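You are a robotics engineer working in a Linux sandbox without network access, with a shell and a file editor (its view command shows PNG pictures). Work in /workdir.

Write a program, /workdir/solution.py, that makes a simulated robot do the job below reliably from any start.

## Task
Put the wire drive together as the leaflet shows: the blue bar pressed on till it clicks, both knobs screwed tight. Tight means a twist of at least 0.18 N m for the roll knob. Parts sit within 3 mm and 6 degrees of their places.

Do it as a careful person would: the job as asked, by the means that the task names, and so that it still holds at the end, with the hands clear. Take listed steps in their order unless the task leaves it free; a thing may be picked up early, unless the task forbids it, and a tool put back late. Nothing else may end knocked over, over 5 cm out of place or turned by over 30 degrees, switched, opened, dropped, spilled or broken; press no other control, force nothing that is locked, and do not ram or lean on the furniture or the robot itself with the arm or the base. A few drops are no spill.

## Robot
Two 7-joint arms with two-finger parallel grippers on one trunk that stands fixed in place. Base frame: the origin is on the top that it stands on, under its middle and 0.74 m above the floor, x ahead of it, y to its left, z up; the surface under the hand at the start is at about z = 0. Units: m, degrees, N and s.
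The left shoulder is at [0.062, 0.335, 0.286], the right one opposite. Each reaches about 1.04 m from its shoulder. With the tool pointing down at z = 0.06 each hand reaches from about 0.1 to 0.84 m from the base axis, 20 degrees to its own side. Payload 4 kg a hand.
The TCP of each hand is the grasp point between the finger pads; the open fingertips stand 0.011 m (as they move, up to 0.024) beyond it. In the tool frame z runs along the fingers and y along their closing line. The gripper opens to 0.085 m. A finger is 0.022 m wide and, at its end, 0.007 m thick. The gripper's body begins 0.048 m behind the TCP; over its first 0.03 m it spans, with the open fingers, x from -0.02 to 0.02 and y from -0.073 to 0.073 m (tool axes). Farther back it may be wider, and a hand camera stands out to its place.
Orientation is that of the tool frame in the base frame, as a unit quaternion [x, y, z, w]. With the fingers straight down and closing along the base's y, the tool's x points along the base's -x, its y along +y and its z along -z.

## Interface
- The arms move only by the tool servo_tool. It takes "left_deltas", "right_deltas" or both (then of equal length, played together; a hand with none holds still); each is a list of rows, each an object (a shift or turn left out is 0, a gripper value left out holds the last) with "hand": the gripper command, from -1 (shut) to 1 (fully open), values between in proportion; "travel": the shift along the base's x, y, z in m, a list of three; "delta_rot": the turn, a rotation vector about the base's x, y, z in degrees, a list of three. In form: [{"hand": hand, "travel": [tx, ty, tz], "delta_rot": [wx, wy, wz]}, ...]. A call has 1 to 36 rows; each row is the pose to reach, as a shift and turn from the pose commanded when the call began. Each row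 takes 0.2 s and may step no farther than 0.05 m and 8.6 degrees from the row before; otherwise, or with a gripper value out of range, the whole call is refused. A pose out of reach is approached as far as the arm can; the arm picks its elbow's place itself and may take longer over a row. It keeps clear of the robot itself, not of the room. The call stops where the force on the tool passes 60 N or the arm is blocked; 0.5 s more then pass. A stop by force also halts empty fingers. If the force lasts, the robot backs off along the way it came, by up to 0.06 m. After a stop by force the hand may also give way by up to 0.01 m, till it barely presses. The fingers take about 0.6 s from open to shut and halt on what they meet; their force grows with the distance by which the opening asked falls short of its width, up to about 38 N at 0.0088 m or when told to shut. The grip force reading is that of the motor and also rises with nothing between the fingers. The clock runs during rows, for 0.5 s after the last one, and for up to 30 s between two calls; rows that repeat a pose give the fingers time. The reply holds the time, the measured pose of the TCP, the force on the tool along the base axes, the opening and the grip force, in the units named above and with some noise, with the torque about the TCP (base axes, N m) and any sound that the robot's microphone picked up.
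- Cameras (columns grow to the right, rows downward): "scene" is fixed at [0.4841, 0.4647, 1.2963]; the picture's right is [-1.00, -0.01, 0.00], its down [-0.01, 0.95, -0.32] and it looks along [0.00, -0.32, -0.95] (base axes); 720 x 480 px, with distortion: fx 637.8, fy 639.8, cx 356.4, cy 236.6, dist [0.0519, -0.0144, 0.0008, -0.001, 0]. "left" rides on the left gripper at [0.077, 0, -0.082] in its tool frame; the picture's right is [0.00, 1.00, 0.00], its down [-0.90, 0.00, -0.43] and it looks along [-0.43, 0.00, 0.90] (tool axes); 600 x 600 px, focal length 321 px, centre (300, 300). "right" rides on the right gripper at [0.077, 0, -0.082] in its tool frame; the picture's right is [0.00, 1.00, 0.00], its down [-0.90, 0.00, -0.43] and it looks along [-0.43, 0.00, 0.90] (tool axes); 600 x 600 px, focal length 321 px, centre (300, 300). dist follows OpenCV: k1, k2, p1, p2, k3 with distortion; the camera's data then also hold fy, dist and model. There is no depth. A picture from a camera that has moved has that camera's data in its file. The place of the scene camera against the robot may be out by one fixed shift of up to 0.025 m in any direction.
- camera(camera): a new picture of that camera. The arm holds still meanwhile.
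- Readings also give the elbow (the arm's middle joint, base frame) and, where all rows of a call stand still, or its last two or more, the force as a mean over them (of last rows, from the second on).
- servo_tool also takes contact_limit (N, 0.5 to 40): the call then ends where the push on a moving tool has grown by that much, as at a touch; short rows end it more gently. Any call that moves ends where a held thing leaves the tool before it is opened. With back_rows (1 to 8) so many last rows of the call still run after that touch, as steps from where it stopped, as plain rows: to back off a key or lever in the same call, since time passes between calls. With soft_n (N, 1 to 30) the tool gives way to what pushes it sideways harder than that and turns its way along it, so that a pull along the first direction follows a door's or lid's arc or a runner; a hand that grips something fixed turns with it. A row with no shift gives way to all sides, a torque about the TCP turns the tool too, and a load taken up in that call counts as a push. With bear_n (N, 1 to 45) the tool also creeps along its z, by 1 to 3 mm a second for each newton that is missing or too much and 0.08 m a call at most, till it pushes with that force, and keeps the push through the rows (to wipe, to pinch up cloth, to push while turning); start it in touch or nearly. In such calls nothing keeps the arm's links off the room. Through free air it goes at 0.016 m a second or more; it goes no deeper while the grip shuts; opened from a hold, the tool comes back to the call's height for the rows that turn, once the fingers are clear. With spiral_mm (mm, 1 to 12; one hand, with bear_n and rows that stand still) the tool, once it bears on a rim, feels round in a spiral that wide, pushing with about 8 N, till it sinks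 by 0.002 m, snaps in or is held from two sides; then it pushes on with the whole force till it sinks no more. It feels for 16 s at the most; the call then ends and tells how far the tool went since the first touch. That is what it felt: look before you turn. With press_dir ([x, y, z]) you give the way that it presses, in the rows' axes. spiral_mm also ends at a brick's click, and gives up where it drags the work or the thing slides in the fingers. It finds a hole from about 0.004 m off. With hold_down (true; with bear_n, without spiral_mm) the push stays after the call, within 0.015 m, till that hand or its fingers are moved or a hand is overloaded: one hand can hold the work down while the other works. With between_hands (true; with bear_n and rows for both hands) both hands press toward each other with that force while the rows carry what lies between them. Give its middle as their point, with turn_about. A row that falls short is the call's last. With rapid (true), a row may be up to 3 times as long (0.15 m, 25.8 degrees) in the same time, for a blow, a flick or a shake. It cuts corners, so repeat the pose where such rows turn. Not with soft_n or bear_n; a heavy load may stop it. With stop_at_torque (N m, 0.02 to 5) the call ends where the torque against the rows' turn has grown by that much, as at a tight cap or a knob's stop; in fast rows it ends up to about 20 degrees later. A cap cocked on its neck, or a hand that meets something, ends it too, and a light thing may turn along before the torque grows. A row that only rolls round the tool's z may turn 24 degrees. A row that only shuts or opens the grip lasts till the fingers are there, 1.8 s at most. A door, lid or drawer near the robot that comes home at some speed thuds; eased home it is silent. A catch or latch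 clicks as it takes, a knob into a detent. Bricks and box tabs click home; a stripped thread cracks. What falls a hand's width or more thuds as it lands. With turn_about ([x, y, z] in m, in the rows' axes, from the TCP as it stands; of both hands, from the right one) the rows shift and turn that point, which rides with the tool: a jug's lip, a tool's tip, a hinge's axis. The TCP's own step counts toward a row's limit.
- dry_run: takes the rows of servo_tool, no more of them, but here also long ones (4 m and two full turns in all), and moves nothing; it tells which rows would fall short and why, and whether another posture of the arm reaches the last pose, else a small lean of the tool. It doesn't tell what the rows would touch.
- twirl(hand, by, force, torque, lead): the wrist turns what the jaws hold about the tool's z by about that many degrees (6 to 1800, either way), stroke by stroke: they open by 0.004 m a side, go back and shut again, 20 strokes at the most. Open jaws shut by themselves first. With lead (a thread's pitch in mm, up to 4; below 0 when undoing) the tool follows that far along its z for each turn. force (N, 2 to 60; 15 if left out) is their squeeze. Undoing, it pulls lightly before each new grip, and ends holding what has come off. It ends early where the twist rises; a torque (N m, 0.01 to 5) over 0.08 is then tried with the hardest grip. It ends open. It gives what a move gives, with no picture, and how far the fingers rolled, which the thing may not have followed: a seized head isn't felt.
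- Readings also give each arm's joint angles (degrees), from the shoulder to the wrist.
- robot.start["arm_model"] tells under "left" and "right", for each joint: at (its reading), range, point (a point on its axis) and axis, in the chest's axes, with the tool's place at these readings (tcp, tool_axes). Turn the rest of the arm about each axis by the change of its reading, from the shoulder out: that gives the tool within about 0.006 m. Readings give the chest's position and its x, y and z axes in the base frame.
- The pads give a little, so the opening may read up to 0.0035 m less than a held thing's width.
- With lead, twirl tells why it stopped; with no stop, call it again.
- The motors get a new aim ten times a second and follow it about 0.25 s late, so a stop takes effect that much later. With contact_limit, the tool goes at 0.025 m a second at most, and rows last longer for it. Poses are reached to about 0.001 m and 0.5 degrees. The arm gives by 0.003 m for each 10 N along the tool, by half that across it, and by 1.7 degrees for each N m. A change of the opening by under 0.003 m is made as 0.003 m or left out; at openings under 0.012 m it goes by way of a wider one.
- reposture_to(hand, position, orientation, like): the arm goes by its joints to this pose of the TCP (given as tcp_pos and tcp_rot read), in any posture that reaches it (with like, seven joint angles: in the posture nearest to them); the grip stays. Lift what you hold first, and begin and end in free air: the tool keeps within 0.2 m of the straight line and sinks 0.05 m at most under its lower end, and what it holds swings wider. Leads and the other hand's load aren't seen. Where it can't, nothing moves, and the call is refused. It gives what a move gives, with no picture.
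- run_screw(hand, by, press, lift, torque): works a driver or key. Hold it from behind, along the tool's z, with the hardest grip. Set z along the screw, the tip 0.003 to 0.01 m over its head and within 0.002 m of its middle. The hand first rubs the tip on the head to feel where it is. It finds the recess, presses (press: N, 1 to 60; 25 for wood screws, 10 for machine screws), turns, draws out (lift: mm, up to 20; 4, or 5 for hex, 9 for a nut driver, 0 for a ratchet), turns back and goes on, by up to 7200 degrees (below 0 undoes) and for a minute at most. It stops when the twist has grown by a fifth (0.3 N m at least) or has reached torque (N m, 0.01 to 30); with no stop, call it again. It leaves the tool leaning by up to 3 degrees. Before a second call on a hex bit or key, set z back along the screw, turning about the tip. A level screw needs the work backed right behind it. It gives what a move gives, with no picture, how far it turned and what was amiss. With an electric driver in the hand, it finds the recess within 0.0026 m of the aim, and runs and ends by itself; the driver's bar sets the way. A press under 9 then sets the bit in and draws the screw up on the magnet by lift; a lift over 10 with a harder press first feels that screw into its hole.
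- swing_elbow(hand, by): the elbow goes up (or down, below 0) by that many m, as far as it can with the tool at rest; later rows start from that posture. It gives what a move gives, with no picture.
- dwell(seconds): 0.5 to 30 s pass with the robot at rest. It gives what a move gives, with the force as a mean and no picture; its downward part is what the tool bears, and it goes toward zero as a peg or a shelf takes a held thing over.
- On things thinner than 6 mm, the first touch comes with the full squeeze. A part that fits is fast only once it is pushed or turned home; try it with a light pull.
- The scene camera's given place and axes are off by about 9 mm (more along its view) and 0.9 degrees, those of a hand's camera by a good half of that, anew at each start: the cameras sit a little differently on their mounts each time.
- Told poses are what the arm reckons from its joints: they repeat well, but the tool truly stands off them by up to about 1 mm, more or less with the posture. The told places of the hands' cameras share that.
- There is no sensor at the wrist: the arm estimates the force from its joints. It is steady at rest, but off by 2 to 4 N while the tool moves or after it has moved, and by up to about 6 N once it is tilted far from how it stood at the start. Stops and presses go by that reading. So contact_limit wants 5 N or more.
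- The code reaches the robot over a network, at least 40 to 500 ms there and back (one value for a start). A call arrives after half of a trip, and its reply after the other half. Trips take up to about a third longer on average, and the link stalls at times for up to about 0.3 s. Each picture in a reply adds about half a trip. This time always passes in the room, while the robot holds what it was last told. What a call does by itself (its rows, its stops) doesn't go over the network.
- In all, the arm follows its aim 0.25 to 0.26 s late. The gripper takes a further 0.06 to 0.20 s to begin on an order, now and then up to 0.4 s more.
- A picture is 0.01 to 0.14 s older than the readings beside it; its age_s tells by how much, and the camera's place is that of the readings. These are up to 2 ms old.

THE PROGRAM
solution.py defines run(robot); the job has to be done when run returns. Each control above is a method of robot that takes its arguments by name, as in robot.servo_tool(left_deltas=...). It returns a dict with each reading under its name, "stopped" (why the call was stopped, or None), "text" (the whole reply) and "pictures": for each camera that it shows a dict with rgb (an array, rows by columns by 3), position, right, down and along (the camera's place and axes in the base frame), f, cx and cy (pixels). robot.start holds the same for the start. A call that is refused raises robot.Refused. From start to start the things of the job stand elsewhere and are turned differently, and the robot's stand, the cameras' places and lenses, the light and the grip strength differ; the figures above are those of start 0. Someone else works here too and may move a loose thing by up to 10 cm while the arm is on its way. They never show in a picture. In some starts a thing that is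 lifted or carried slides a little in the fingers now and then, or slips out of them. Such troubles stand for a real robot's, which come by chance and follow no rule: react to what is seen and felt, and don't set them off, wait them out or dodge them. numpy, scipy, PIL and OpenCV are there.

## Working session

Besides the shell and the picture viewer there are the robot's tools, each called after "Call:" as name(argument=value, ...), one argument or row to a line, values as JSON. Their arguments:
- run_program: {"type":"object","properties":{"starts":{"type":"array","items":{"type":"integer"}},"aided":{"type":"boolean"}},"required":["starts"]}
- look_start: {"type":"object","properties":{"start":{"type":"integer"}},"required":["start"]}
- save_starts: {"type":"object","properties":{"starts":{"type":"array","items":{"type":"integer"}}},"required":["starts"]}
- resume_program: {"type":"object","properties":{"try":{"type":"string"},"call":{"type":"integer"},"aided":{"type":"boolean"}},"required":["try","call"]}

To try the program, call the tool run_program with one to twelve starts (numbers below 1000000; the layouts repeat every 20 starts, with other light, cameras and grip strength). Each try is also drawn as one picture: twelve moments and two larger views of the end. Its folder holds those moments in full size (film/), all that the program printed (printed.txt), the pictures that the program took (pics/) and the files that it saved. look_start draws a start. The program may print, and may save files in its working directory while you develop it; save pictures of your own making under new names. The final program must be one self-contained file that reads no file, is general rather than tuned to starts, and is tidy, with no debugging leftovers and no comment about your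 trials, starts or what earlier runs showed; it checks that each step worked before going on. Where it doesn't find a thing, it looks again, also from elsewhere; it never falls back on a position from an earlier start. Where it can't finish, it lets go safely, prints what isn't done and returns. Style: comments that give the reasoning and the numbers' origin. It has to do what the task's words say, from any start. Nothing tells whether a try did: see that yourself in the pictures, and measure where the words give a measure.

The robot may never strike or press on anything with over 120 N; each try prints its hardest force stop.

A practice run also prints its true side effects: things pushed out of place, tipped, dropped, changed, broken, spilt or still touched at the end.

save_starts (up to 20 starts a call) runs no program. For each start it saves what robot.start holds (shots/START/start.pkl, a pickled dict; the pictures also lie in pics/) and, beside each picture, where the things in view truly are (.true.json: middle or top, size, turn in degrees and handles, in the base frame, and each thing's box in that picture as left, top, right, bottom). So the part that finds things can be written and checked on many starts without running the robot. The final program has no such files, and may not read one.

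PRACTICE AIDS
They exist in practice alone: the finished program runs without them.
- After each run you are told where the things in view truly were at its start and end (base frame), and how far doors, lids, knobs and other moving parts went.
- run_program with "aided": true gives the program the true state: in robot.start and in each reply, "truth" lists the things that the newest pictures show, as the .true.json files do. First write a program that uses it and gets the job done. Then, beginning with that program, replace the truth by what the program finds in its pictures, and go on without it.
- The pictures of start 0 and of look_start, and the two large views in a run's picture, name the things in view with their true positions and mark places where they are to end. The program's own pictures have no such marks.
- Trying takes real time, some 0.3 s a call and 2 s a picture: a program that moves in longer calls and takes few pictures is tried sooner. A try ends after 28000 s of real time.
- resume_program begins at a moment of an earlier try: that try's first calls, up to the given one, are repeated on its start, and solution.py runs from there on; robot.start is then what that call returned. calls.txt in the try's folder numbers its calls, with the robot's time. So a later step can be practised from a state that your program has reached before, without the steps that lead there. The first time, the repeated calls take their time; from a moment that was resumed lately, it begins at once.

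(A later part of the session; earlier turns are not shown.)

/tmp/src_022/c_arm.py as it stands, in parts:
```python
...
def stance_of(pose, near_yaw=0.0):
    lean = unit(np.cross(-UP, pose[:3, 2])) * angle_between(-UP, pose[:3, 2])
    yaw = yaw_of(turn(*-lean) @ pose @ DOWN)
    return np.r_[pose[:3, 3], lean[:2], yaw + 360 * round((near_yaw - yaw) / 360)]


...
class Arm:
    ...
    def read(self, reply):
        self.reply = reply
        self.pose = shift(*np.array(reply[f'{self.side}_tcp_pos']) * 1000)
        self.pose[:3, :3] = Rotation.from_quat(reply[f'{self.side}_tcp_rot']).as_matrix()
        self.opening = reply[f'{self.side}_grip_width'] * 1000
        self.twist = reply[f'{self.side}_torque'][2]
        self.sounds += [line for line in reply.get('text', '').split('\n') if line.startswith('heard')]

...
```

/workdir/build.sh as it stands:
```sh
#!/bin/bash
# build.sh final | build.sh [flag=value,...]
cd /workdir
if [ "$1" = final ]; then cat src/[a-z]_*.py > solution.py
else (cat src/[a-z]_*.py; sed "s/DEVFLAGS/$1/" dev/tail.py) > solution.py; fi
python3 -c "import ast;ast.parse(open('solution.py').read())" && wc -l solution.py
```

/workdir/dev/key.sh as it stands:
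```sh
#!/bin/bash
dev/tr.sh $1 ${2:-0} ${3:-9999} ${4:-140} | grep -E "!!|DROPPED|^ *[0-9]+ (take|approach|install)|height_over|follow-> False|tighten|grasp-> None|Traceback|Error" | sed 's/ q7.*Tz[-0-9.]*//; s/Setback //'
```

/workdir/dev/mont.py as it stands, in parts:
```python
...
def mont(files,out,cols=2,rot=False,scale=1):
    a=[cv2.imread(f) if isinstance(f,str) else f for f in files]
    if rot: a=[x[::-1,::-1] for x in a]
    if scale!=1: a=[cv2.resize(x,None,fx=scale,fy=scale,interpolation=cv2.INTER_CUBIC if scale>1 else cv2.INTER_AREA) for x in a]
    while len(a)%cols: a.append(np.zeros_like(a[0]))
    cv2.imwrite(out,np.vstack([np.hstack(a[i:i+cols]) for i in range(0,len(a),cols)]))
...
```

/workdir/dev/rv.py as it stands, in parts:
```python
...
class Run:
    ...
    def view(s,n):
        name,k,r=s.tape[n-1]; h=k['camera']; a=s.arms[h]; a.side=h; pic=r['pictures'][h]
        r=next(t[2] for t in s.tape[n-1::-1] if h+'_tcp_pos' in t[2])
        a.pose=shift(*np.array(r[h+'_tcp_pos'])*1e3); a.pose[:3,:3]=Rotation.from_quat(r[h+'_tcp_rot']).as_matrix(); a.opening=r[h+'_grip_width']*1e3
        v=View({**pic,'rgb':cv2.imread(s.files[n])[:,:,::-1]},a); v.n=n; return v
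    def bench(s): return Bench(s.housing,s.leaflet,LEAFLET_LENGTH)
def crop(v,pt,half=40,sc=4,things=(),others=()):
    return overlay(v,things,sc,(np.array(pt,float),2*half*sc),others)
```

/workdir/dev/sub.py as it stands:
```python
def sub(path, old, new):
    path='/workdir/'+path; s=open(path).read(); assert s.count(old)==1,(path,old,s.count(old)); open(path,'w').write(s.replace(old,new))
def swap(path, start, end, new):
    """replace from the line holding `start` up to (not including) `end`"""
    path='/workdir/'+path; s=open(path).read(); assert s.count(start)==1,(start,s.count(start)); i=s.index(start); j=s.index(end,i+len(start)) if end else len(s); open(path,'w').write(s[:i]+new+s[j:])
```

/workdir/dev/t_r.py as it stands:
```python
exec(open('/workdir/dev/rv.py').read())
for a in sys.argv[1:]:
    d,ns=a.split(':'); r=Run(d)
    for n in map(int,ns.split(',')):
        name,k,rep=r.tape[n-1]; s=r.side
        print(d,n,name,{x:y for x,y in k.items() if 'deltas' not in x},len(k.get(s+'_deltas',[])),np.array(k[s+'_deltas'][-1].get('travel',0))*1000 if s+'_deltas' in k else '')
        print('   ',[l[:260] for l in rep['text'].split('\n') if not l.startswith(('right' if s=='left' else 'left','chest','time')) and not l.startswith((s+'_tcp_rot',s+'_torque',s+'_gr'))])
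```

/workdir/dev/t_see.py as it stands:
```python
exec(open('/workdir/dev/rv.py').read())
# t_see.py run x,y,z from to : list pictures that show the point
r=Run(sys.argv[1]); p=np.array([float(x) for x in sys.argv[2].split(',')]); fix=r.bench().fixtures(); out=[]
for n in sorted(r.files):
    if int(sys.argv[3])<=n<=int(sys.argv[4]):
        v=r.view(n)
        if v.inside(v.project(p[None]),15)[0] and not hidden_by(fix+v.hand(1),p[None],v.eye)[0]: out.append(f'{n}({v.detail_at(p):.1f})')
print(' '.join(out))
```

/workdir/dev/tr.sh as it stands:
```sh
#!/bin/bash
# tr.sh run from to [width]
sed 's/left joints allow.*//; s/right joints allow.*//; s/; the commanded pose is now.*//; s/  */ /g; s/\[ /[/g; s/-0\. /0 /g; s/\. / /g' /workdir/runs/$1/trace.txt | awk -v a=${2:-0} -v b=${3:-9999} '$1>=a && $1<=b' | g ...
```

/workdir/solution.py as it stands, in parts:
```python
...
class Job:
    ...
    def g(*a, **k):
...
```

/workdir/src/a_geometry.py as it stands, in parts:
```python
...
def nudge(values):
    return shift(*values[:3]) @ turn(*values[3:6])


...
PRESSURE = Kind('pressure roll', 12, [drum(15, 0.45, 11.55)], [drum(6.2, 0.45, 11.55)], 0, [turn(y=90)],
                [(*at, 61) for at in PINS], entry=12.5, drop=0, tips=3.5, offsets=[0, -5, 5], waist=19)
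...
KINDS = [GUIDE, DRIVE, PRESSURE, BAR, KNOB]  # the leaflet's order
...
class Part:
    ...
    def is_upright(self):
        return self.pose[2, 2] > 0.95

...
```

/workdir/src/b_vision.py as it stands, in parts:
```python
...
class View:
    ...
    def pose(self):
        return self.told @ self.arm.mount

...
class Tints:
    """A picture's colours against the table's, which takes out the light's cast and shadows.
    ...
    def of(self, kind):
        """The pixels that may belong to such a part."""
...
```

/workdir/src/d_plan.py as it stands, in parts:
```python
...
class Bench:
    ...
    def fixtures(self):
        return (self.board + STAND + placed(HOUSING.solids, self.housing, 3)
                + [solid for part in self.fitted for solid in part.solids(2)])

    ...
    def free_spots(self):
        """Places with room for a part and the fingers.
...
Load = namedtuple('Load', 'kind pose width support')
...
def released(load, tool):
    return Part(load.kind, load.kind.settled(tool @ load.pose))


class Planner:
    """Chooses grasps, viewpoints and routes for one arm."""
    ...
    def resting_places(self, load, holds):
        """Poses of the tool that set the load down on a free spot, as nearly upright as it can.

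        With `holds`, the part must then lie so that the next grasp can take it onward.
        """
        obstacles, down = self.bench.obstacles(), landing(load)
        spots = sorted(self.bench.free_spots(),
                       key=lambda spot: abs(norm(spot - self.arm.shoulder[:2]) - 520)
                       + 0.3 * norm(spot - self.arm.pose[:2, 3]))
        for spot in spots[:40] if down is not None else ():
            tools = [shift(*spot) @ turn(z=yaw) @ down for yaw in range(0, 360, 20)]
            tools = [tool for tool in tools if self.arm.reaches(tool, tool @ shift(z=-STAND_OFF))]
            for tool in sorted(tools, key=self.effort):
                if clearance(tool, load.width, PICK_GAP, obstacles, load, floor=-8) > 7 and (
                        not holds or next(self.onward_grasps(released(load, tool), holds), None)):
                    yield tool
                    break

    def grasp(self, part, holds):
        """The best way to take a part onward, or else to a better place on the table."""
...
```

```bash
cd /workdir && cat > dev/t_g.py <<'E'
exec(open('/workdir/dev/rv.py').read())
np.set_printoptions(precision=1)
# t_g.py run:n:step:x,y,z,rx,ry,rz[:perched]
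for a in sys.argv[1:]:
    d,n,done,pose,*per=a.split(':'); r=Run(d); b=r.bench(); done=int(done); steps=[(k,b.housing@s) for k in KINDS for s in k.seats]
    b.fitted=[Part(*s) for s in steps[:done]]; kind,seat=steps[done]
    class R: start=next(t[2] for t in r.tape[int(n)::-1] if r.side+'_tcp_pos' in t[2])
    arm=Arm(R,r.side); P=Planner(arm,b); p=Part(kind,nudge([float(x) for x in pose.split(',')]),1,bool(per)); b.loose=[p]; t0=time.time()
    holds=P.holds(kind,seat); g=P.grasp(p,holds); print(a,kind.name,g and (stance_of(g.tool),g.width,g.gap),f'{time.time()-t0:.0f}s',flush=True)
    if g and g.home is None:
        load=Load(kind,inv(g.tool)@p.pose,g.width,0); t=next(P.resting_places(load,holds)); print('    down',stance_of(t),'part z',(t@load.pose)[:3,2].round(2),(t@load.pose)[2,3].round(1),released(load,t).is_upright())
E
python3 dev/t_g.py 021_start120:107:1:563.6,1.8,76.2,-84.1,38.2,40.4:p 021_start121:378:4:277.3,-124.8,15,-9.6,89.6,9.6 021_start124:300:4:75.5,101.7,15,-63,73,63 021_start121:342:3:551.4,52,75.8,51.9,10.9,-86.2:p 021_start121:175:1:533.2,94.7,64,180,0,0:p 021_start125:300:2:250,149,18,-78,64,78; dev/tr.sh 021_start125 143 345 130 | grep -E "take|set_down|!!|update-> \[<drive|grasp->" | head -40
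```

```text
021_start120:107:1:563.6,1.8,76.2,-84.1,38.2,40.4:p drive roll (array([ 563.6,    1.7,  109.2,    0.2,    0. , -178.6]), np.float64(12.0), 10.0) 2s
    down [375.  -63.6  49.  -20.3  -0.   90. ] part z [ 1. -0.  0.] 18.0 False
021_start121:378:4:277.3,-124.8,15,-9.6,89.6,9.6 pressure roll (array([ 270.3, -126.3,   27.7,    9.5,  -44. ,   12.2]), np.float64(30.0), 10.0) 1s
    down [349.1 -94.9  27.9  -5.   -0.9 100. ] part z [-0.1  0.6 -0.8] 14.2 True
021_start124:300:4:75.5,101.7,15,-63,73,63 pressure roll (array([ 77.2, 112.9,  29. , -14.8,   2.2, -98.5]), np.float64(30.0), 10.0) 1s
    down [246.8 151.2  32.  -11.9 -32.9 160. ] part z [ 0.6 -0.2  0.8] 14.2 True
021_start121:342:3:551.4,52,75.8,51.9,10.9,-86.2:p pressure roll (array([553.4,  56.2,  96.3,  11.8,  -9.4,  57.4]), np.float64(30.0), 5.0) 26s
    down [405.6 -45.3  34.    4.7  -5.6  40. ] part z [-0.5 -0.4  0.8] 14.2 True
021_start121:175:1:533.2,94.7,64,180,0,0:p drive roll (array([533.2,  94.7,  88.6,  -0. ,  -0. , -90. ]), np.float64(36.0), 10.0) 4s
    down [ 400.   -50.    30.6    0.     0.  -150. ] part z [-0.  0. -1.] 6.0 True
021_start125:300:2:250,149,18,-78,64,78 drive roll (array([247.7, 160.1,  28.9, -29.4,  -6.1, -78.2]), np.float64(36.0), 10.0) 1s
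    down [ 174.   174.3   31.8   12.8  -15.9 -140.3] part z [0.5 0.4 0.8] 16.2 True
143 grasp-> G(T[268.7 -101.4 94.2 -24.5 -22.9 -76.3] w36+10 stage)  
146 take <drive roll T[274 -101 76 54.7 6.4 45.9] d3.7> G(T[268.7 -101.4 94.2 -24.5 -22.9 -76.3] w36+10 stage) 
149 set_down 
155 update-> [<drive roll P[250.4 149 18 -116.7 20.1 116.7] d1.4>] 
155 grasp-> G(T[229.8 156.3 27.4 -15 -42.4 -19.5] w36+10 stage)  
158 update-> [<drive roll P[250.4 149.2 18 -116.7 20 116.7] d1.3>] 
158 grasp-> G(T[229.8 156.5 27.4 -15 -42.4 -19.5] w36+10 stage)  
164 grasp-> G(T[229.1 156.8 26.6 -16.7 -47.1 160.5] w36+10 stage)  
170 update-> [<drive roll P[250 149.2 18 -116.7 20 116.7] d1.4>] 
170 grasp-> G(T[228.7 156.7 26.6 -16.7 -47.1 160.5] w36+10 stage)  
170 take <drive roll P[250 149.2 18 -116.7 20 116.7] d1.4> G(T[228.7 156.7 26.6 -16.7 -47.1 160.5] w36+10 stage) 
172 !! Setback the fingers missed the drive roll
175 update-> [<drive roll P[250.4 149.1 18 -116.6 20.2 116.6] d1.4>, <pressure roll P[82.3 28 6 0 0 -0.4] d1.0>] 
175 grasp-> G(T[229.8 156.4 27.4 -15.1 -42.4 -19.6] w36+10 stage)  
178 update-> [<drive roll P[250.1 149.3 18 -116.8 19.8 116.8] d1.3>] 
178 grasp-> G(T[229.4 156.5 27.4 -14.8 -42.5 -19.3] w36+10 stage)  
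184 grasp-> G(T[228.7 156.8 26.6 -16.5 -47.2 160.7] w36+10 stage)  
187 update-> [<drive roll P[250.5 149.2 18 -116.7 20.1 116.7] d1.4>] 
187 grasp-> G(T[229.1 156.8 26.6 -16.7 -47.1 160.5] w36+10 stage)  
187 take <drive roll P[250.5 149.2 18 -116.7 20.1 116.7] d1.4> G(T[229.1 156.8 26.6 -16.7 -47.1 160.5] w36+10 stage) 
189 !! Setback the fingers missed the drive roll
192 update-> [<drive roll P[250.5 149.4 18 -116.6 20.1 116.6] d1.4>, <pressure roll P[82.2 28.2 6 0 0 1.5] d1.0>] 
192 grasp-> G(T[229.9 156.8 27.4 -15.1 -42.4 -19.6] w36+10 stage)  
195 update-> [<drive roll P[250.3 149.1 18 -116.8 20 116.8] d1.3>] 
195 grasp-> G(T[229.7 156.3 27.4 -14.9 -42.4 -19.4] w36+10 stage)  
201 grasp-> G(T[229 156.6 26.6 -16.6 -47.2 160.6] w36+10 stage)  
207 grasp-> G(T[229.7 156.3 27.4 -14.9 -42.4 -19.4] w36+10 stage)  
213 grasp-> G(T[229 156.6 26.6 -16.6 -47.2 160.6] w36+10 stage)  
219 grasp-> G(T[229.7 156.3 27.4 -14.9 -42.4 -19.4] w36+10 stage)  
225 !! Setback no way to take the drive roll was found
228 update-> [<drive roll P[249.9 149 18 -116.8 19.9 116.8] d1.2>] 
228 grasp-> G(T[228.6 156.5 26.6 -16.6 -47.2 160.6] w36+10 stage)  
234 grasp-> G(T[229.3 156.3 27.4 -14.9 -42.5 -19.4] w36+10 stage)  
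237 update-> [<drive roll P[250.5 148.9 18 -116.9 19.7 116.9] d1.4>] 
237 grasp-> G(T[229.8 156.1 27.4 -14.7 -42.5 -19.1] w36+10 stage)  
243 grasp-> G(T[229.1 156.3 26.6 -16.4 -47.2 160.9] w36+10 stage)  
246 update-> [<drive roll P[250 149.2 18 -116.7 20.1 116.7] d1.4>] 
246 grasp-> G(T[228.7 156.7 26.6 -16.7 -47.1 160.5] w36+10 stage)  
246 take <drive roll P[250 149.2 18 -116.7 20.1 116.7] d1.4> G(T[228.7 156.7 26.6 -16.7 -47.1 160.5] w36+10 stage) 
248 !! Setback the fingers missed the drive roll
```

```bash
cd /workdir && dev/tr.sh 021_start125 160 172 260; python3 dev/t_r.py 021_start125:171 | cut -c1-400 | head -30; dev/tr.sh 021_start125 340 352 220
```

```text
160 dry right hand would fall short: row 3, 4 (row 3: the arm would meet the robot's body; short by 0.006 m and 3.0 degrees; no clear posture reaches the last pose from here; it does with the tool turned by [
161 dry right hand would fall short: row 2, 3 (row 2: the arm would meet the robot's body; short by 0.006 m and 3.0 degrees; no clear posture reaches the last pose from here; it does with the tool turned by [
162 dry right hand would fall short: row 3 (row 3: the arm would meet the other arm; short by 0.053 m and 0.0 degrees; no clear posture reaches the last pose from here; it does with the tool turned by [5.0, 1
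163 dry right hand would fall short: row 4 (row 4: the arm would meet the other arm; short by 0.053 m and 0.0 degrees; no clear posture reaches the last pose from here; it does with the tool turned by [5.0, 1
164 dry right hand would fall short: row 3 (row 3: the arm would meet the other arm; short by 0.053 m and 0.0 degrees; no clear posture reaches the last pose from here; it does with the tool turned by [5.0, 1
164 grasp-> G(T[229.1 156.8 26.6 -16.7 -47.1 160.5] w36+10 stage)  
165 dry right hand would fall short: row 4 (row 4: the arm would meet the robot's body; short by 0.01 m and 23.0 degrees; another posture of the arm reaches the last pose)
166 dry right hand would fall short: row 6 (row 6: the arm would meet the other arm; short by 0.004 m and 0.0 degrees; another posture of the arm reaches the last pose)
167 dry right hand would fall short: row 5 (row 5: the arm would meet the other arm; short by 0.004 m and 0.0 degrees; another posture of the arm reaches the last pose)
169 follow-> True t324 T[177.4 175.1 70.8 -16.4 -47 160.7] q7 -140 w47.2 F[1.6, -1.0, 0.0] Tz-0.2 
170 update-> [<drive roll P[250 149.2 18 -116.7 20 116.7] d1.4>] 
170 grasp-> G(T[228.7 156.7 26.6 -16.7 -47.1 160.5] w36+10 stage)  
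170 -> [<drive roll P[250 149.2 18 -116.7 20 116.7] d1.4>, G(T[228.7 156.7 26.6 -16.7 -47.1 160.5] w36+10 stage)] 
170 take <drive roll P[250 149.2 18 -116.7 20 116.7] d1.4> G(T[228.7 156.7 26.6 -16.7 -47.1 160.5] w36+10 stage) 
171 follow-> False t329 T[223.6 158.4 31.8 -16.8 -47.3 160.3] q7 -142 w47.2 F[-0.1, 0.8, 1.6] Tz-0.29 
172 follow-> True t331 T[178.5 174.7 71.4 -16.5 -46.8 160.5] q7 -139 w47.2 F[1.6, 1.5, -0.1] Tz-0.4 
172 !! Setback the fingers missed the drive roll
172 recover drive roll P[272.1 -87.1 67 0 0 135.1] 
172 look_at [178.5 174.7 0 ] 150 
021_start125 171 servo_tool {'contact_limit': 10} 18 [ 51.3 -18.4 -44.2]
    ['right_tcp_pos: [0.2236, 0.1584, 0.0318]', 'right_wrist_force: [-0.1, 0.8, 1.6]', 'right_joint angles: [98.7, 63.0, 5.2, 78.6, 42.6, 70.4, -141.7]', 'right_elbow: [0.0081, 0.0419, 0.4762]', 'right hand out of reach, approached as far as the arm can: row 15 (row 15: the arm would meet the other arm; short by 0.005 m and 0.0 degrees)', "right joints allow a turn about the tool's z of: [0.0, -10
340 update-> [<drive roll P[250.4 149.3 18 -116.7 20 116.7] d1.4>, <pressure roll P[82 28 6 0 0 -1.8] d1.0>] 
340 -> [<drive roll P[250.4 149.3 18 -116.7 20 116.7] d1.4>, <pressure roll P[82 28 6 0 0 -1.8] d1.0>] 
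340 search_housing drive roll 
340 find drive roll P[272.1 -87.1 67 0 0 135.1] 
340 -> <drive roll P[250.4 149.3 18 -116.7 20 116.7] d1.4> 
340 approach <drive roll P[250.4 149.3 18 -116.7 20 116.7] d1.4> 
340 grasp-> G(T[229.7 156.6 27.4 -15 -42.4 -19.5] w36+10 stage)  
340 look_at [250.4 149.3 18 ] 90 <drive roll P[250.4 149.3 18 -116.7 20 116.7] d1.4> 
342 follow-> True t413 T[250.7 148.8 108.3 -0.2 0 180 ] q7 -82 w47.2 F[-0.6, -0.7, 1.1] Tz0.01 
343 update-> [<drive roll P[250.2 149.2 18 -116.8 19.9 116.8] d1.3>] 
343 -> [<drive roll P[250.2 149.2 18 -116.8 19.9 116.8] d1.3>] 
343 grasp-> G(T[229.5 156.4 27.4 -14.9 -42.5 -19.3] w36+10 stage)  
344 dry right hand would fall short: row 5, 6 (row 5: the arm would meet the other arm; short by 0.018 m and 13.0 degrees; no clear posture reaches the last pose from here; it does with the tool turned by [5.
345 dry right hand would fall short: row 4, 5 (row 4: the arm would meet the other arm; short by 0.018 m and 13.0 degrees; no clear posture reaches the last pose from here; it does with the tool turned by [5.
346 dry right hand would fall short: row 6 (row 6: the arm would meet the other arm; short by 0.055 m and 0.0 degrees; no clear posture reaches the last pose from here; it does with the tool turned by [5.0, 1
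347 dry right hand would fall short: row 5 (row 5: the arm would meet the other arm; short by 0.055 m and 0.0 degrees; no clear posture reaches the last pose from here; it does with the tool turned by [5.0, 1
348 dry right hand would fall short: row 5 (row 5: the arm would meet the other arm; short by 0.055 m and 0.0 degrees; no clear posture reaches the last pose from here; it does with the tool turned by [5.0, 1
349 dry right hand would fall short: row 7 (row 7: the arm would meet the other arm; short by 0.055 m and 0.0 degrees; no clear posture reaches the last pose from here; it does with the tool turned by [5.0, 1
349 grasp-> G(T[228.8 156.6 26.6 -16.5 -47.2 160.7] w36+10 stage)  
351 follow-> True t417 T[182.5 173.5 73.6 -15.5 -44.3 161.9] q7 -135 w47.2 F[1.1, -0.6, 1.5] Tz-0.02 
352 update-> [<drive roll P[250 149.3 18 -116.7 20 116.7] d1.3>] 
352 grasp-> G(T[228.7 156.8 26.6 -16.7 -47.1 160.5] w36+10 stage)  
352 -> [<drive roll P[250 149.3 18 -116.7 20 116.7] d1.3>, G(T[228.7 156.8 26.6 -16.7 -47.1 160.5] w36+10 stage)] 
352 take <drive roll P[250 149.3 18 -116.7 20 116.7] d1.3> G(T[228.7 156.8 26.6 -16.7 -47.1 160.5] w36+10 stage) 
```

```bash
cd /workdir && python3 - <<'E'
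exec(open('dev/sub.py').read())
D='src/d_plan.py'
sub(D,'''        spots = sorted(self.bench.free_spots(),
                       key=lambda spot: abs(norm(spot - self.arm.shoulder[:2]) - 520)
                       + 0.3 * norm(spot - self.arm.pose[:2, 3]))
''','''        # Best is a spot in the middle of the arm's reach, near by, and not on the other arm's side.
        spots = sorted(self.bench.free_spots(),
                       key=lambda spot: abs(norm(spot - self.arm.shoulder[:2]) - 520)
                       + 0.3 * norm(spot - self.arm.pose[:2, 3]) + max(-self.arm.outward * spot[1], 0))
''')
E
dev/tr.sh 022_start202 56 66 170; dev/tr.sh 022_start203 57 65 170;  dev/tr.sh 022_start203 82 90 170; ./build.sh "noscrew=1,drop='wdpkr',where=(0.03,0.97)"
```

```text
 56 follow-> True t103 T[452.5 264.9 27.5 -0.1 0.4 94.1] q7 41 w45.6 F[0.6, -0.1, 0.9] Tz0.15 
 58 fit P[452.4 261.4 6.1 0 0 3.2] moved [-0.38, -0.01, 0.13] [0 0 0.3] s0.98
 58 -> None L([3.43, 0.38, 21.48] [0.1 -0.3 91 ] w36.0 s0.98) 
 58 insert P[513.2 69.5 67 0 0 0.4] T[513.2 73.5 88.1 0 0 90.4] 
 60 follow-> False t106 T[464.2 296.9 84.6 -0.4 0.1 93.4] q7 52 w19.2 F[-0.3, -1.9, 0.6] Tz0.0 stopped in row 4 (left hand): the held thing left the tool
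 60 !! Setback the drive roll slipped out
 60 recover drive roll P[513.2 69.5 67 0 0 0.4] 
 60 look_at [464.2 296.9 0 ] 150 
 62 follow-> True t108 T[464.3 297 149.7 0 0 90 ] q7 60 w0.0 F[0.1, -2.0, -1.5] Tz-0.02 
 63 update-> [<drive roll P[453.2 262.3 6 0 0 4.5] d1.4>, <pressure roll P[386.7 209.7 6 0 0 10.4] d1.3>] 
 63 -> [<drive roll P[453.2 262.3 6 0 0 4.5] d1.4>, <pressure roll P[386.7 209.7 6 0 0 10.4] d1.3>] 
 63 search_housing drive roll 
 63 find drive roll P[513.2 69.5 67 0 0 0.4] 
 63 grasp-> G(T[452.9 266.3 27.1 0 0 94.5] w36+10 direct)  
 63 -> <drive roll P[453.2 262.3 6 0 0 4.5] d1.4> 
 63 approach <drive roll P[453.2 262.3 6 0 0 4.5] d1.4> 
 63 grasp-> G(T[452.9 266.3 27.1 0 0 94.5] w36+10 direct)  
 66 follow-> True t112 T[453.2 266.4 97.5 0 0.2 94.3] q7 48 w46.1 F[-0.8, -0.8, 0.6] Tz0.03 
 57 follow-> True t125 T[765.3 -17.2 28.2 -1.6 -14.9 174.4] q7 -24 w45.5 F[-0.1, 1.3, 0.3] Tz0.01 
 59 fit P[768.2 -17.6 6.1 0 0 -35.3] moved [-0.12, -0.03, 0.11] [0 0 -1.7] s0.83
 59 -> None L([-2.94, 0.04, 22.38] [19.7 -5 -149.1] w36.4 s0.83) 
 59 set_down 
 61 follow-> False t132 T[569.4 122.1 118.7 -2.2 -15.1 172.4] q7 -24 w0.0 F[-1.6, 0.2, 0.2] Tz-0.01 heard: thud stopped in row 13 (left hand): the held thing left the too
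 61 !! Setback the drive roll slipped out
 61 recover drive roll P[563 19.5 67 0 0 0.9] 
 61 look_at [569.4 122.1 0 ] 150 
 63 follow-> True t134 T[568.9 122.3 150 0 -0.1 -179.9] q7 -24 w0.0 F[-0.3, 2.2, -0.5] Tz-0.11 
 64 update-> [<drive roll P[608.4 101.9 6 0 0 -43.3] d1.3>, <pressure roll P[666.5 -3.3 6 0 0 8.8] d1.1>, <roll knob P[708 88.7 15.5 0 0 0 ] d0.9>] 
 64 -> [<drive roll P[608.4 101.9 6 0 0 -43.3] d1.3>, <pressure roll P[666.5 -3.3 6 0 0 8.8] d1.1>, <roll knob P[708 88.7 15.5 0 0 0 ] d0.9>] 
 64 search_housing drive roll 
 82 follow-> True t177 T[606 99.4 27.2 0.1 -0.2 -133 ] q7 -64 w45.5 F[0.5, 1.5, -0.1] Tz0.02 
 84 fit P[607.5 102.1 6.2 0 0 -43 ] moved [-0.66, 0.27, 0.24] [0 0 0.1] s0.96
 84 -> None L([3.29, -0.67, 21.15] [0.1 0.4 -90.4] w36.0 s0.96) 
 84 insert P[563 19.5 67 0 0 0.9] T[562.9 23.5 88.1 0 0 90.9] 
 86 follow-> False t182 T[603.9 134.8 79.2 -0.3 0 -133.1] q7 -61 w0.0 F[-0.4, 1.5, 1.3] Tz-0.11 stopped in row 4 (left hand): the held thing left the tool
 86 !! Setback the drive roll slipped out
 86 recover drive roll P[563 19.5 67 0 0 0.9] 
 86 look_at [603.9 134.8 0 ] 150 
 88 follow-> True t184 T[604.1 134.2 150.2 -0.1 -0.1 -120.1] q7 -73 w0.0 F[0.4, 1.3, 0.5] Tz-0.09 
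 89 update-> [<drive roll P[613.9 95.3 6 0 0 -43.1] d1.2>, <roll knob P[707.9 88.7 15.5 0 0 0 ] d1.0>, <pressure roll P[666.5 -3.7 6 0 0 0 ] d0.9>] 
 89 -> [<drive roll P[613.9 95.3 6 0 0 -43.1] d1.2>, <roll knob P[707.9 88.7 15.5 0 0 0 ] d1.0>, <pressure roll P[666.5 -3.7 6 0 0 0 ] d0.9>] 
 89 search_housing drive roll 
 89 find drive roll P[563 19.5 67 0 0 0.9] 
 89 grasp-> G(T[611.2 92.4 27.1 0 0 -133.1] w36+10 direct)  
 89 -> <drive roll P[613.9 95.3 6 0 0 -43.1] d1.2> 
 89 approach <drive roll P[613.9 95.3 6 0 0 -43.1] d1.2> 
 89 grasp-> G(T[611.2 92.4 27.1 0 0 -133.1] w36+10 direct)  
1949 solution.py
```

Call:
run_program(
  starts=[206,207,208,209,224,211],
)

```text
start 206: the program ran to its end; ended at 998 s after 517 calls; force stops 0; side effects: none; picture: runs/023_start206/film.png
truly, at the start (base frame, m): drive roll middle [0.655, 0.116, 0.006], turned 1.0 degrees; pressure roll middle [0.57, -0.118, 0.006], turned 176.0 degrees; drive roll middle [0.262, -0.058, 0.006], turned 129.0 degrees; pressure roll middle [0.454, 0.159, 0.006], turned -44.0 degrees; wire guide middle [0.619, -0.114, 0.013], turned 63.0 degrees; roll knob middle [0.566, 0.124, 0.016], turned 12.0 degrees; roll knob middle [0.516, -0.163, 0.016], turned 156.0 degrees; keeper bar middle [0.393, -0.113, 0.008], turned 99.0 degrees; leaflet middle [0.444, -0.315, 0.133], turned 177.0 degrees
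truly, at the end (base frame, m): drive roll middle [0.564, 0.019, 0.067], turned 0.0 degrees; pressure roll middle [0.564, -0.016, 0.067], turned 7.0 degrees; drive roll middle [0.496, 0.019, 0.067], turned -1.0 degrees; pressure roll middle [0.496, -0.016, 0.067], turned -172.0 degrees; wire guide middle [0.53, 0.0, 0.071], turned -1.0 degrees; roll knob middle [0.496, 0.019, 0.095], turned -140.0 degrees; roll knob middle [0.564, 0.019, 0.095], turned -54.0 degrees; keeper bar middle [0.53, -0.015, 0.082], turned 180.0 degrees; leaflet middle [0.444, -0.315, 0.133], turned 177.0 degrees
517 calls, 993 s; ['the wire guide is not where it was', 'the wire guide slipped out', 'the drive roll slipped out', 'the fingers missed the drive roll', 'the pressure roll slipped out', 'the keeper bar slipped out', 'the roll knob slipped out']

start 207: the program ran to its end; ended at 1365 s after 776 calls; force stops 0; side effects: none; picture: runs/023_start207/film.png
truly, at the start (base frame, m): drive roll middle [0.445, 0.105, 0.006], turned 55.0 degrees; pressure roll middle [0.529, 0.114, 0.006], turned -16.0 degrees; drive roll middle [0.184, -0.058, 0.006], turned -158.0 degrees; pressure roll middle [0.651, -0.04, 0.006], turned 95.0 degrees; wire guide middle [0.637, 0.092, 0.013], turned 39.0 degrees; roll knob middle [0.654, -0.101, 0.016], turned -28.0 degrees; roll knob middle [0.219, 0.012, 0.016], turned -71.0 degrees; keeper bar middle [0.342, -0.05, 0.008], turned -42.0 degrees; leaflet middle [0.57, -0.302, 0.133], turned -173.0 degrees
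truly, at the end (base frame, m): drive roll middle [0.564, 0.019, 0.067], turned 89.0 degrees; pressure roll middle [0.564, -0.016, 0.067], turned -9.0 degrees; drive roll middle [0.496, 0.019, 0.067], turned -180.0 degrees; pressure roll middle [0.496, -0.016, 0.067], turned -166.0 degrees; wire guide middle [0.53, 0.0, 0.071], turned -1.0 degrees; roll knob middle [0.564, 0.019, 0.095], turned 92.0 degrees; roll knob middle [0.496, 0.019, 0.095], turned -70.0 degrees; keeper bar middle [0.53, -0.016, 0.082], turned -180.0 degrees; leaflet middle [0.57, -0.302, 0.133], turned -173.0 degrees
776 calls, 1423 s; ['the wire guide slipped out', 'the drive roll slipped out', 'the drive roll is not where it was', 'the pressure roll slipped out', 'the pressure roll is not where it was', 'the keeper bar slipped out', 'the roll knob slipped out', 'there is no clear way']

start 208: the program ran to its end; ended at 1311 s after 716 calls; force stops 0; side effects: none; picture: runs/023_start208/film.png
truly, at the start (base frame, m): drive roll middle [0.414, 0.049, 0.006], turned 150.0 degrees; pressure roll middle [0.735, -0.027, 0.006], turned -14.0 degrees; drive roll middle [0.342, 0.146, 0.006], turned -76.0 degrees; pressure roll middle [0.226, 0.132, 0.006], turned 12.0 degrees; wire guide middle [0.685, -0.044, 0.013], turned 154.0 degrees; roll knob middle [0.72, 0.079, 0.016], turned -143.0 degrees; roll knob middle [0.264, -0.075, 0.016], turned 54.0 degrees; keeper bar middle [0.358, -0.046, 0.008], turned -164.0 degrees; leaflet middle [0.527, -0.265, 0.133], turned -180.0 degrees
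truly, at the end (base frame, m): drive roll middle [0.564, 0.019, 0.067], turned 89.0 degrees; pressure roll middle [0.564, -0.016, 0.067], turned 1.0 degrees; drive roll middle [0.496, 0.019, 0.067], turned 179.0 degrees; pressure roll middle [0.496, -0.016, 0.067], turned -97.0 degrees; wire guide middle [0.53, 0.0, 0.071], turned -179.0 degrees; roll knob middle [0.564, 0.019, 0.095], turned -60.0 degrees; roll knob middle [0.496, 0.019, 0.095], turned 122.0 degrees; keeper bar middle [0.53, -0.016, 0.082], turned 0.0 degrees; leaflet middle [0.527, -0.265, 0.133], turned -180.0 degrees
716 calls, 1245 s; ['the wire guide slipped out', 'the drive roll slipped out', 'the drive roll is not where it was', 'the pressure roll slipped out', 'the keeper bar slipped out', 'the keeper bar is not where it was', 'the roll knob slipped out']

start 209: the program ran to its end; ended at 813 s after 488 calls; force stops 0; side effects: none; picture: runs/023_start209/film.png
truly, at the start (base frame, m): drive roll middle [0.693, 0.01, 0.006], turned 75.0 degrees; pressure roll middle [0.572, -0.1, 0.006], turned 59.0 degrees; drive roll middle [0.372, 0.192, 0.006], turned -68.0 degrees; pressure roll middle [0.429, -0.136, 0.006], turned -72.0 degrees; wire guide middle [0.562, -0.158, 0.013], turned 127.0 degrees; roll knob middle [0.876, -0.02, 0.016], turned 102.0 degrees; roll knob middle [0.328, 0.032, 0.016], turned -150.0 degrees; keeper bar middle [0.206, -0.007, 0.008], turned -24.0 degrees; leaflet middle [0.446, -0.308, 0.133], turned 173.0 degrees
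truly, at the end (base frame, m): drive roll middle [0.564, 0.019, 0.067], turned 89.0 degrees; pressure roll middle [0.564, -0.015, 0.067], turned -13.0 degrees; drive roll middle [0.496, 0.019, 0.067], turned -90.0 degrees; pressure roll middle [0.496, -0.015, 0.067], turned -179.0 degrees; wire guide middle [0.53, 0.0, 0.071], turned -180.0 degrees; roll knob middle [0.496, 0.019, 0.095], turned -27.0 degrees; roll knob middle [0.564, 0.019, 0.095], turned -169.0 degrees; keeper bar middle [0.53, -0.016, 0.082], turned 0.0 degrees; leaflet middle [0.446, -0.308, 0.133], turned 173.0 degrees
488 calls, 797 s; ['the wire guide slipped out', 'the drive roll slipped out', 'the drive roll is not where it was', 'the pressure roll slipped out', 'the keeper bar slipped out', 'the roll knob slipped out']

start 224: the program ran to its end; ended at 986 s after 586 calls; force stops 0; side effects: none; picture: runs/023_start224/film.png
truly, at the start (base frame, m): drive roll middle [0.239, 0.116, 0.006], turned -47.0 degrees; pressure roll middle [0.38, -0.053, 0.006], turned -76.0 degrees; drive roll middle [0.492, -0.076, 0.006], turned -14.0 degrees; pressure roll middle [0.153, -0.104, 0.006], turned -166.0 degrees; wire guide middle [0.316, 0.049, 0.013], turned -52.0 degrees; roll knob middle [0.071, 0.095, 0.016], turned 103.0 degrees; roll knob middle [0.358, -0.152, 0.016], turned 146.0 degrees; keeper bar middle [0.382, -0.333, 0.008], turned -2.0 degrees; leaflet middle [0.491, 0.166, 0.133], turned -46.0 degrees
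truly, at the end (base frame, m): drive roll middle [0.224, -0.039, 0.067], turned 45.0 degrees; pressure roll middle [0.327, -0.068, 0.073], turned 94.0 degrees; drive roll middle [0.272, -0.087, 0.067], turned 45.0 degrees; pressure roll middle [0.249, -0.014, 0.067], turned 171.0 degrees; wire guide middle [0.262, -0.05, 0.071], turned -46.0 degrees; roll knob middle [0.071, 0.095, 0.016], turned 103.0 degrees; roll knob middle [0.358, -0.152, 0.016], turned 146.0 degrees; keeper bar middle [0.382, -0.333, 0.008], turned -2.0 degrees; leaflet middle [0.491, 0.166, 0.133], turned -46.0 degrees
Stopped: no pressure roll was found. Not done: pressure roll, keeper bar, roll knob
586 calls, 1045 s; ['the wire guide slipped out', 'the arm was stopped on its way', 'the drive roll slipped out', 'the drive roll has slid too far in the fingers', 'the pressure roll slipped out', 'the pressure roll is not where it was', 'no pressure roll was found', 'Unfinished no pressure roll was found']

start 211: the program ran to its end; ended at 1541 s after 726 calls; force stops 0; side effects: none; picture: runs/023_start211/film.png
truly, at the start (base frame, m): drive roll middle [0.753, -0.03, 0.006], turned 176.0 degrees; pressure roll middle [0.831, 0.088, 0.006], turned -23.0 degrees; drive roll middle [0.222, 0.08, 0.006], turned 57.0 degrees; pressure roll middle [0.56, -0.086, 0.006], turned -92.0 degrees; wire guide middle [0.635, 0.075, 0.013], turned 5.0 degrees; roll knob middle [0.682, -0.109, 0.016], turned 33.0 degrees; roll knob middle [0.578, 0.086, 0.016], turned -135.0 degrees; keeper bar middle [0.412, 0.164, 0.008], turned 144.0 degrees; leaflet middle [0.547, -0.29, 0.133], turned 167.0 degrees
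truly, at the end (base frame, m): drive roll middle [0.564, 0.019, 0.067], turned 180.0 degrees; pressure roll middle [0.496, -0.016, 0.067], turned 160.0 degrees; drive roll middle [0.496, 0.019, 0.067], turned 0.0 degrees; pressure roll middle [0.564, -0.016, 0.067], turned 67.0 degrees; wire guide middle [0.53, 0.0, 0.071], turned 0.0 degrees; roll knob middle [0.496, 0.019, 0.095], turned 63.0 degrees; roll knob middle [0.564, 0.019, 0.095], turned -180.0 degrees; keeper bar middle [0.53, -0.016, 0.082], turned -180.0 degrees; leaflet middle [0.547, -0.29, 0.133], turned 167.0 degrees
726 calls, 1533 s; ['the wire guide slipped out', 'the drive roll slipped out', 'the drive roll is not where it was', 'the pressure roll slipped out', 'the keeper bar slipped out', 'the roll knob is not where it was', 'the roll knob slipped out']
```

```bash
cd /workdir && dev/key.sh 023_start224 0 330 150 | grep -v "approach" | cut -c1-150; dev/tr.sh 023_start224 0 9999 120 | grep -E "perched_part"; python3 dev/t_see.py 023_start224 327,-68,73 230 330
```

```text
 33 install wire guide P[261.3 -49.4 71 0 0 134.9] 
 37 take <wire guide P[316.2 49.4 13 0 0 130.9] d1.5> G(T[316.2 49.4 33 0 0 130.9] w12+10 direct) 
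 43 DROPPED T[302.2 24.4 89.7 -0.1 0 176.4]
 43 !! the wire guide slipped out
 53 take <wire guide P[326.4 28.1 8.8 -27 87 27 ] d1.5> G(T[320.2 37.2 27 0 0 -55.5] w26+10 stage) 
 66 take <wire guide P[325 101.5 8.8 117 -19.5 117 ] d1.5> G(T[339.4 96.6 27.7 14.6 42.6 -18.9] w12+10 stage) 
 71 follow-> False t126 T[316.2 103.6 88.3 -7.1 -18.9 -19.7] 
 71 !! the arm was stopped on its way
 80 take <wire guide P[325.6 100.2 13 0 0 159.7] d1.4> G(T[325.6 100.2 33 0 0 -20.3] w12+10 direct) 
 99 height_over-> -0.45  
 99 install drive roll P[223.8 -38.8 67 0 0 134.9] 
103 take <drive roll P[239.2 115.3 6 0 0 42.9] d1.5> G(T[236.5 118.3 27.1 0 0 132.9] w36+10 direct) 
109 DROPPED T[129.8 -48.7 109.8 0 0 173.1]
109 !! the drive roll slipped out
118 take <drive roll P[156.6 -13.2 6 0 0 -16.9] d1.4> G(T[152.8 -12.1 27.1 0 0 163.1] w36+10 direct) 
124 !! the drive roll has slid too far in the fingers
134 take <drive roll P[300.3 74.9 6 0 0 -22.3] d1.4> G(T[298.8 71.2 27.1 0 0 -112.3] w36+10 direct) 
153 height_over-> 0.28  
153 install drive roll P[271.8 -87 67 0 0 134.9] 
157 take <drive roll P[491.4 -76.2 6 0 0 -14.8] d1.5> G(T[487.5 -75.1 27.1 0 0 165.2] w36+10 direct) 
163 DROPPED T[399.5 -81.8 109.2 0.1 -0.2 -171.4]
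163 !! the drive roll slipped out
170 take <drive roll P[418.8 -87.1 6 0 0 -1.1] d1.4> G(T[414.8 -87 27.1 0 0 178.9] w36+10 direct) 
189 height_over-> 0.28  
189 install pressure roll P[248.4 -14.4 67 0 0 134.9] 
192 take <pressure roll P[153.4 -103.3 6 0 0 4.3] d1.5> G(T[154.3 -100.1 29 -14.4 4.1 -105.7] w30+10 stage) 
204 take <pressure roll P[299.5 74.4 6 0 0 3.4] d1.4> G(T[301.8 78.9 27.5 0 0 -116.6] w30+10 direct) 
210 DROPPED T[252.3 -11.3 120.7 -0.1 0.1 -135.2]
210 !! the pressure roll slipped out
220 height_over-> None  
237 take <pressure roll P[270.4 29.6 6 0 0 -4.7] d1.4> G(T[273.9 33.1 27.5 0 0 -134.7] w30+10 direct) 
256 height_over-> -0.23  
256 install pressure roll P[296.3 -62.6 67 0 0 134.9] 
260 take <pressure roll P[380.3 -52.6 6 0 0 -8.5] d1.5> G(T[384.7 -55 27.5 0 0 151.5] w30+10 direct) 
266 DROPPED T[300.6 -59.1 120.6 0 -0.1 -135.2]
266 !! the pressure roll slipped out
276 height_over-> None  
293 !! the pressure roll is not where it was
312 !! the pressure roll is not where it was
366 perched_part-> None  (8s cpu)
388 perched_part-> None  (10s cpu)
407 perched_part-> None  (8s cpu)
472 perched_part-> None  (8s cpu)
537 perched_part-> None  (9s cpu)
233(1.6) 237(1.7) 243(1.8) 250(1.8) 256(2.1) 270(2.0) 273(1.8) 276(2.0) 279(1.8) 282(1.6) 289(1.6) 296(1.3) 299(1.8) 302(1.6) 305(1.4) 309(1.6) 318(1.8) 321(1.6) 324(1.4) 328(1.6)
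```

```bash
cd /workdir && grep -h -B1 "height_over->" runs/023*/trace.txt | grep -v "^--" | sed 's/  */ /g' | awk '/ fit /{s=$NF} /height_over/{printf "%s/%s ", $3, s}'; echo; grep -n -B12 "no clear way" runs/023_start207/trace.txt | cut -c1-200 | sed 's/  */ /g' | tail -30
```

```text
-0.73/s0.89 None/s0.30 -0.02/s0.91 -0.20/s0.83 None/s0.35 -0.78/s0.87 None/s0.29 -0.50/s0.86 -0.18/s0.91 1.01/s0.92 -0.10/s0.88 None/s0.31 5.93/s0.77 6.05/s0.78 -0.92/s0.91 0.24/s0.98 0.11/s0.97 None/s0.42 None/s0.44 -0.64/s0.88 None/s0.46 -0.25/s0.88 0.20/s0.90 1.25/s0.94 0.15/s0.92 6.39/s0.86 None/s0.41 6.89/s0.83 -0.62/s0.90 -0.02/s0.98 None/s0.41 -0.13/s0.98 -0.41/s0.88 -0.31/s0.89 -0.36/s0.91 None/s0.42 1.23/s0.93 -0.02/s0.90 6.03/s0.81 5.97/s0.80 None/s0.59 -0.57/s0.86 0.34/s0.93 -0.06/s0.96 -0.16/s0.90 0.01/s0.90 0.11/s0.87 1.23/s0.95 0.17/s0.89 6.19/s0.81 6.23/s0.85 -0.33/s0.81 0.30/s0.95 0.04/s0.94 None/s0.39 -0.33/s0.86 -0.21/s0.86 -0.32/s0.88 None/s0.33 1.53/s0.90 0.40/s0.86 6.34/s0.85 6.16/s0.83 -0.45/s0.91 0.28/s0.91 0.28/s0.93 None/s0.35 -0.23/s0.87 None/s0.39 
1173-723 follow-> True t1297 T[ 374.3 -0.3 42.8 -0.1 -0.1 -139.9] q7 46 w37.2 F[-0.6, 0.7, -0.7] Tz-0.1 
1174-724 grip-> None 26.5 
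1175-725 pic
1176-725 fit P[373.8 -0.2 15.5 0. -0. 0. ] moved [-0.61, 0.07, -0.01] [ 0. -0. -0.] s0.86
1177-725 -> None L([-0.38, -0.45, 27.31] [ 0.1 0.1 -139.9] w26.5 s0.86) 
1178-725 insert P[495.3 19.2 88.5 0. 0. 0.1] T[495.3 19.2 116. 0. -0. 70.1] 
1179-726 dry left hand would fall short: row 3 (row 3: joint 7 at its end (1 is at the shoulder); short by 0.052 m and 23.0 degrees; another posture of the arm reaches the last pose)
1180-727 dry left hand would fall short: row 4, 5 (row 4: joint 6, 7 at its end (1 is at the shoulder); short by 0.001 m and 13.0 degrees; another posture of the arm reaches the last pose)
1181-728 dry left hand would fall short: row 3, 4 (row 3: joint 6, 7 at its end (1 is at the shoulder); short by 0.015 m and 12.0 degrees; another posture of the arm reaches the last pose)
1182-729 dry left hand would fall short: row 4 (row 4: joint 6, 7 at its end (1 is at the shoulder); short by 0.029 m and 25.0 degrees; another posture of the arm reaches the last pose)
1183-730 dry left hand would fall short: row 3 (row 3: joint 6, 7 at its end (1 is at the shoulder); short by 0.031 m and 24.0 degrees; another posture of the arm reaches the last pose)
1184-731 dry left hand would fall short: row 4, 5 (row 4: joint 6, 7 at its end (1 is at the shoulder); short by 0.001 m and 13.0 degrees; another posture of the arm reaches the last pose)
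1185:731 !! Setback there is no clear way
```

```bash
cd /workdir && dev/tr.sh 023_start224 276 366 150 | grep -v follow | cut -c1-150 | head -40; dev/tr.sh 023_start224 67 72 300; python3 dev/t_r.py 023_start224:71 | cut -c1-600; cat > /tmp/a.py <<'E'
exec(open('/workdir/dev/rv.py').read())
r=Run('023_start224'); b=r.bench(); b.fitted=[Part(k,b.housing@s) for k in KINDS for s in k.seats][:4]; T=[]
for n in sorted(k for k in r.files if k<=366)[-4:]:
    v=r.view(n); t=Tints(v,b.fixtures()); T.append(crop(v,(327,-68,73),50,3)); v.rgb=np.dstack([t.of(PRESSURE)*255,(t.light+1.5)*128,t.table*128]).clip(0,255).astype(np.float32); T.append(crop(v,(327,-68,73),50,3))
mont(T,'pics/t.png',4)
E
python3 /tmp/a.py
```

```text
276 fit P[296.3 -62.7 68.2 -0.5 1.3 134.9] moved [0.01, -0.12, 0.25] [0.8 0.7 0 ] s0.39
276 height_over-> None  
276 search_housing pressure roll 
289 update-> [<roll knob P[357.5 -152 15.5 0 0 0 ] d1.1>] 
289 update-> [<roll knob P[357.3 -151.2 15.5 0 0 1.4] d0.8>, <keeper bar P[381.3 -333.6 7.8 0 0 -1.8] d0.7>] 
289 update-> [] 
289 update-> [<pressure roll P[364.8 -154.1 6 0 0 0 ] d0.8>, <roll knob P[71 95.6 15.5 0 0 0.1] d0.7>] 
289 find pressure roll P[296.3 -62.6 67 0 0 134.9] 
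289 -> <pressure roll P[364.8 -154.1 6 0 0 0 ] d0.8> 
289 approach <pressure roll P[364.8 -154.1 6 0 0 0 ] d0.8> 
289 grasp-> G(T[367.3 -158.4 27.5 0 0 120 ] w30+10 direct)  
293 update-> [<roll knob P[357.5 -151.5 15.5 0 0 0 ] d1.3>] 
293 !! Setback the pressure roll is not where it was
293 recover pressure roll P[296.3 -62.6 67 0 0 134.9] 
293 look_at [367.6 -159.1 0 ] 150 
296 update-> [<roll knob P[357.6 -151.7 15.5 0 0 0 ] d1.3>] 
296 -> [<roll knob P[357.6 -151.7 15.5 0 0 0 ] d1.3>] 
296 search_housing pressure roll 
309 update-> [<roll knob P[357.5 -151.7 15.5 0 0 0 ] d1.1>, <roll knob P[71.3 95.8 15.5 0 0 0.1] d0.7>] 
309 update-> [<roll knob P[357.2 -150.9 15.5 0 0 1.7] d0.8>] 
309 update-> [<pressure roll P[381.2 -94.5 6 0 0 0 ] d0.1>] 
309 update-> [<pressure roll P[364.9 -154.2 6 0 0 0 ] d0.9>] 
309 find pressure roll P[296.3 -62.6 67 0 0 134.9] 
309 -> <pressure roll P[364.9 -154.2 6 0 0 0 ] d0.9> 
309 approach <pressure roll P[364.9 -154.2 6 0 0 0 ] d0.9> 
309 grasp-> G(T[367.4 -158.5 27.5 0 0 120 ] w30+10 direct)  
309 look_at [364.9 -154.2 6 ] 90 <pressure roll P[364.9 -154.2 6 0 0 0 ] d0.9> 
312 update-> [<roll knob P[357.6 -151.4 15.5 0 0 0 ] d1.3>] 
312 -> [<roll knob P[357.6 -151.4 15.5 0 0 0 ] d1.3>] 
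312 !! Setback the pressure roll is not where it was
312 recover pressure roll P[296.3 -62.6 67 0 0 134.9] 
312 look_at [365 -153.8 0 ] 150 
315 update-> [<roll knob P[357.7 -151.6 15.5 0 0 0 ] d1.3>, <keeper bar P[381.4 -333.4 7.8 0 0 -1.8] d0.9>] 
315 -> [<roll knob P[357.7 -151.6 15.5 0 0 0 ] d1.3>, <keeper bar P[381.4 -333.4 7.8 0 0 -1.8] d0.9>] 
315 search_housing pressure roll 
328 update-> [<roll knob P[357.5 -151.8 15.5 0 0 0 ] d1.1>, <roll knob P[71.2 95.8 15.5 0 0 3.8] d0.7>] 
328 update-> [<roll knob P[357.3 -150.9 15.5 0 0 0.6] d0.8>] 
328 update-> [<pressure roll P[381.6 -94.4 6 0 0 0 ] d0.1>] 
328 update-> [<pressure roll P[364.8 -154.1 6 0 0 0 ] d0.8>] 
328 find pressure roll P[296.3 -62.6 67 0 0 134.9] 
 67 follow-> True t121 T[339.2 96.7 28 14.4 42.6 -18.7] q7 155 w21.7 F[-0.7, 2.0, -1.2] Tz0.42 
 69 fit P[325.3 101.3 8.8 117.1 -19.5 117.1] moved [0.35, -0.12, -0.01] [0 0 0.] s0.60
 69 -> None L([-3.01, -0.0, 23.77] [-69 -0.3 -166.2] w12.1 s0.60) 
 69 set_down 
 71 follow-> False t126 T[316.2 103.6 88.3 -7.1 -18.9 -19.7] q7 118 w12.1 F[-0.2, -0.8, 0.9] Tz0.07 
 71 !! Setback the arm was stopped on its way
 71 recover wire guide P[261.3 -49.4 71 0 0 134.9] 
 71 set_down 
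023_start224 71 servo_tool {} 20 [-32.    9.9  44.9]
    ['right_tcp_pos: [0.3162, 0.1036, 0.0883]', 'right_wrist_force: [-0.2, -0.8, 0.9]', 'right_joint angles: [-79.6, -52.7, -124.7, 93.3, -27.9, 49.7, 118.1]', 'right_elbow: [-0.0159, 0.0, 0.5361]', "right hand out of reach, approached as far as the arm can: row 13 (row 13: the arm would meet the robot's body; short by 0.002 m and 6.0 degrees)", "right joints allow a turn about the tool's z of: [0.0, -100.0]"]
```

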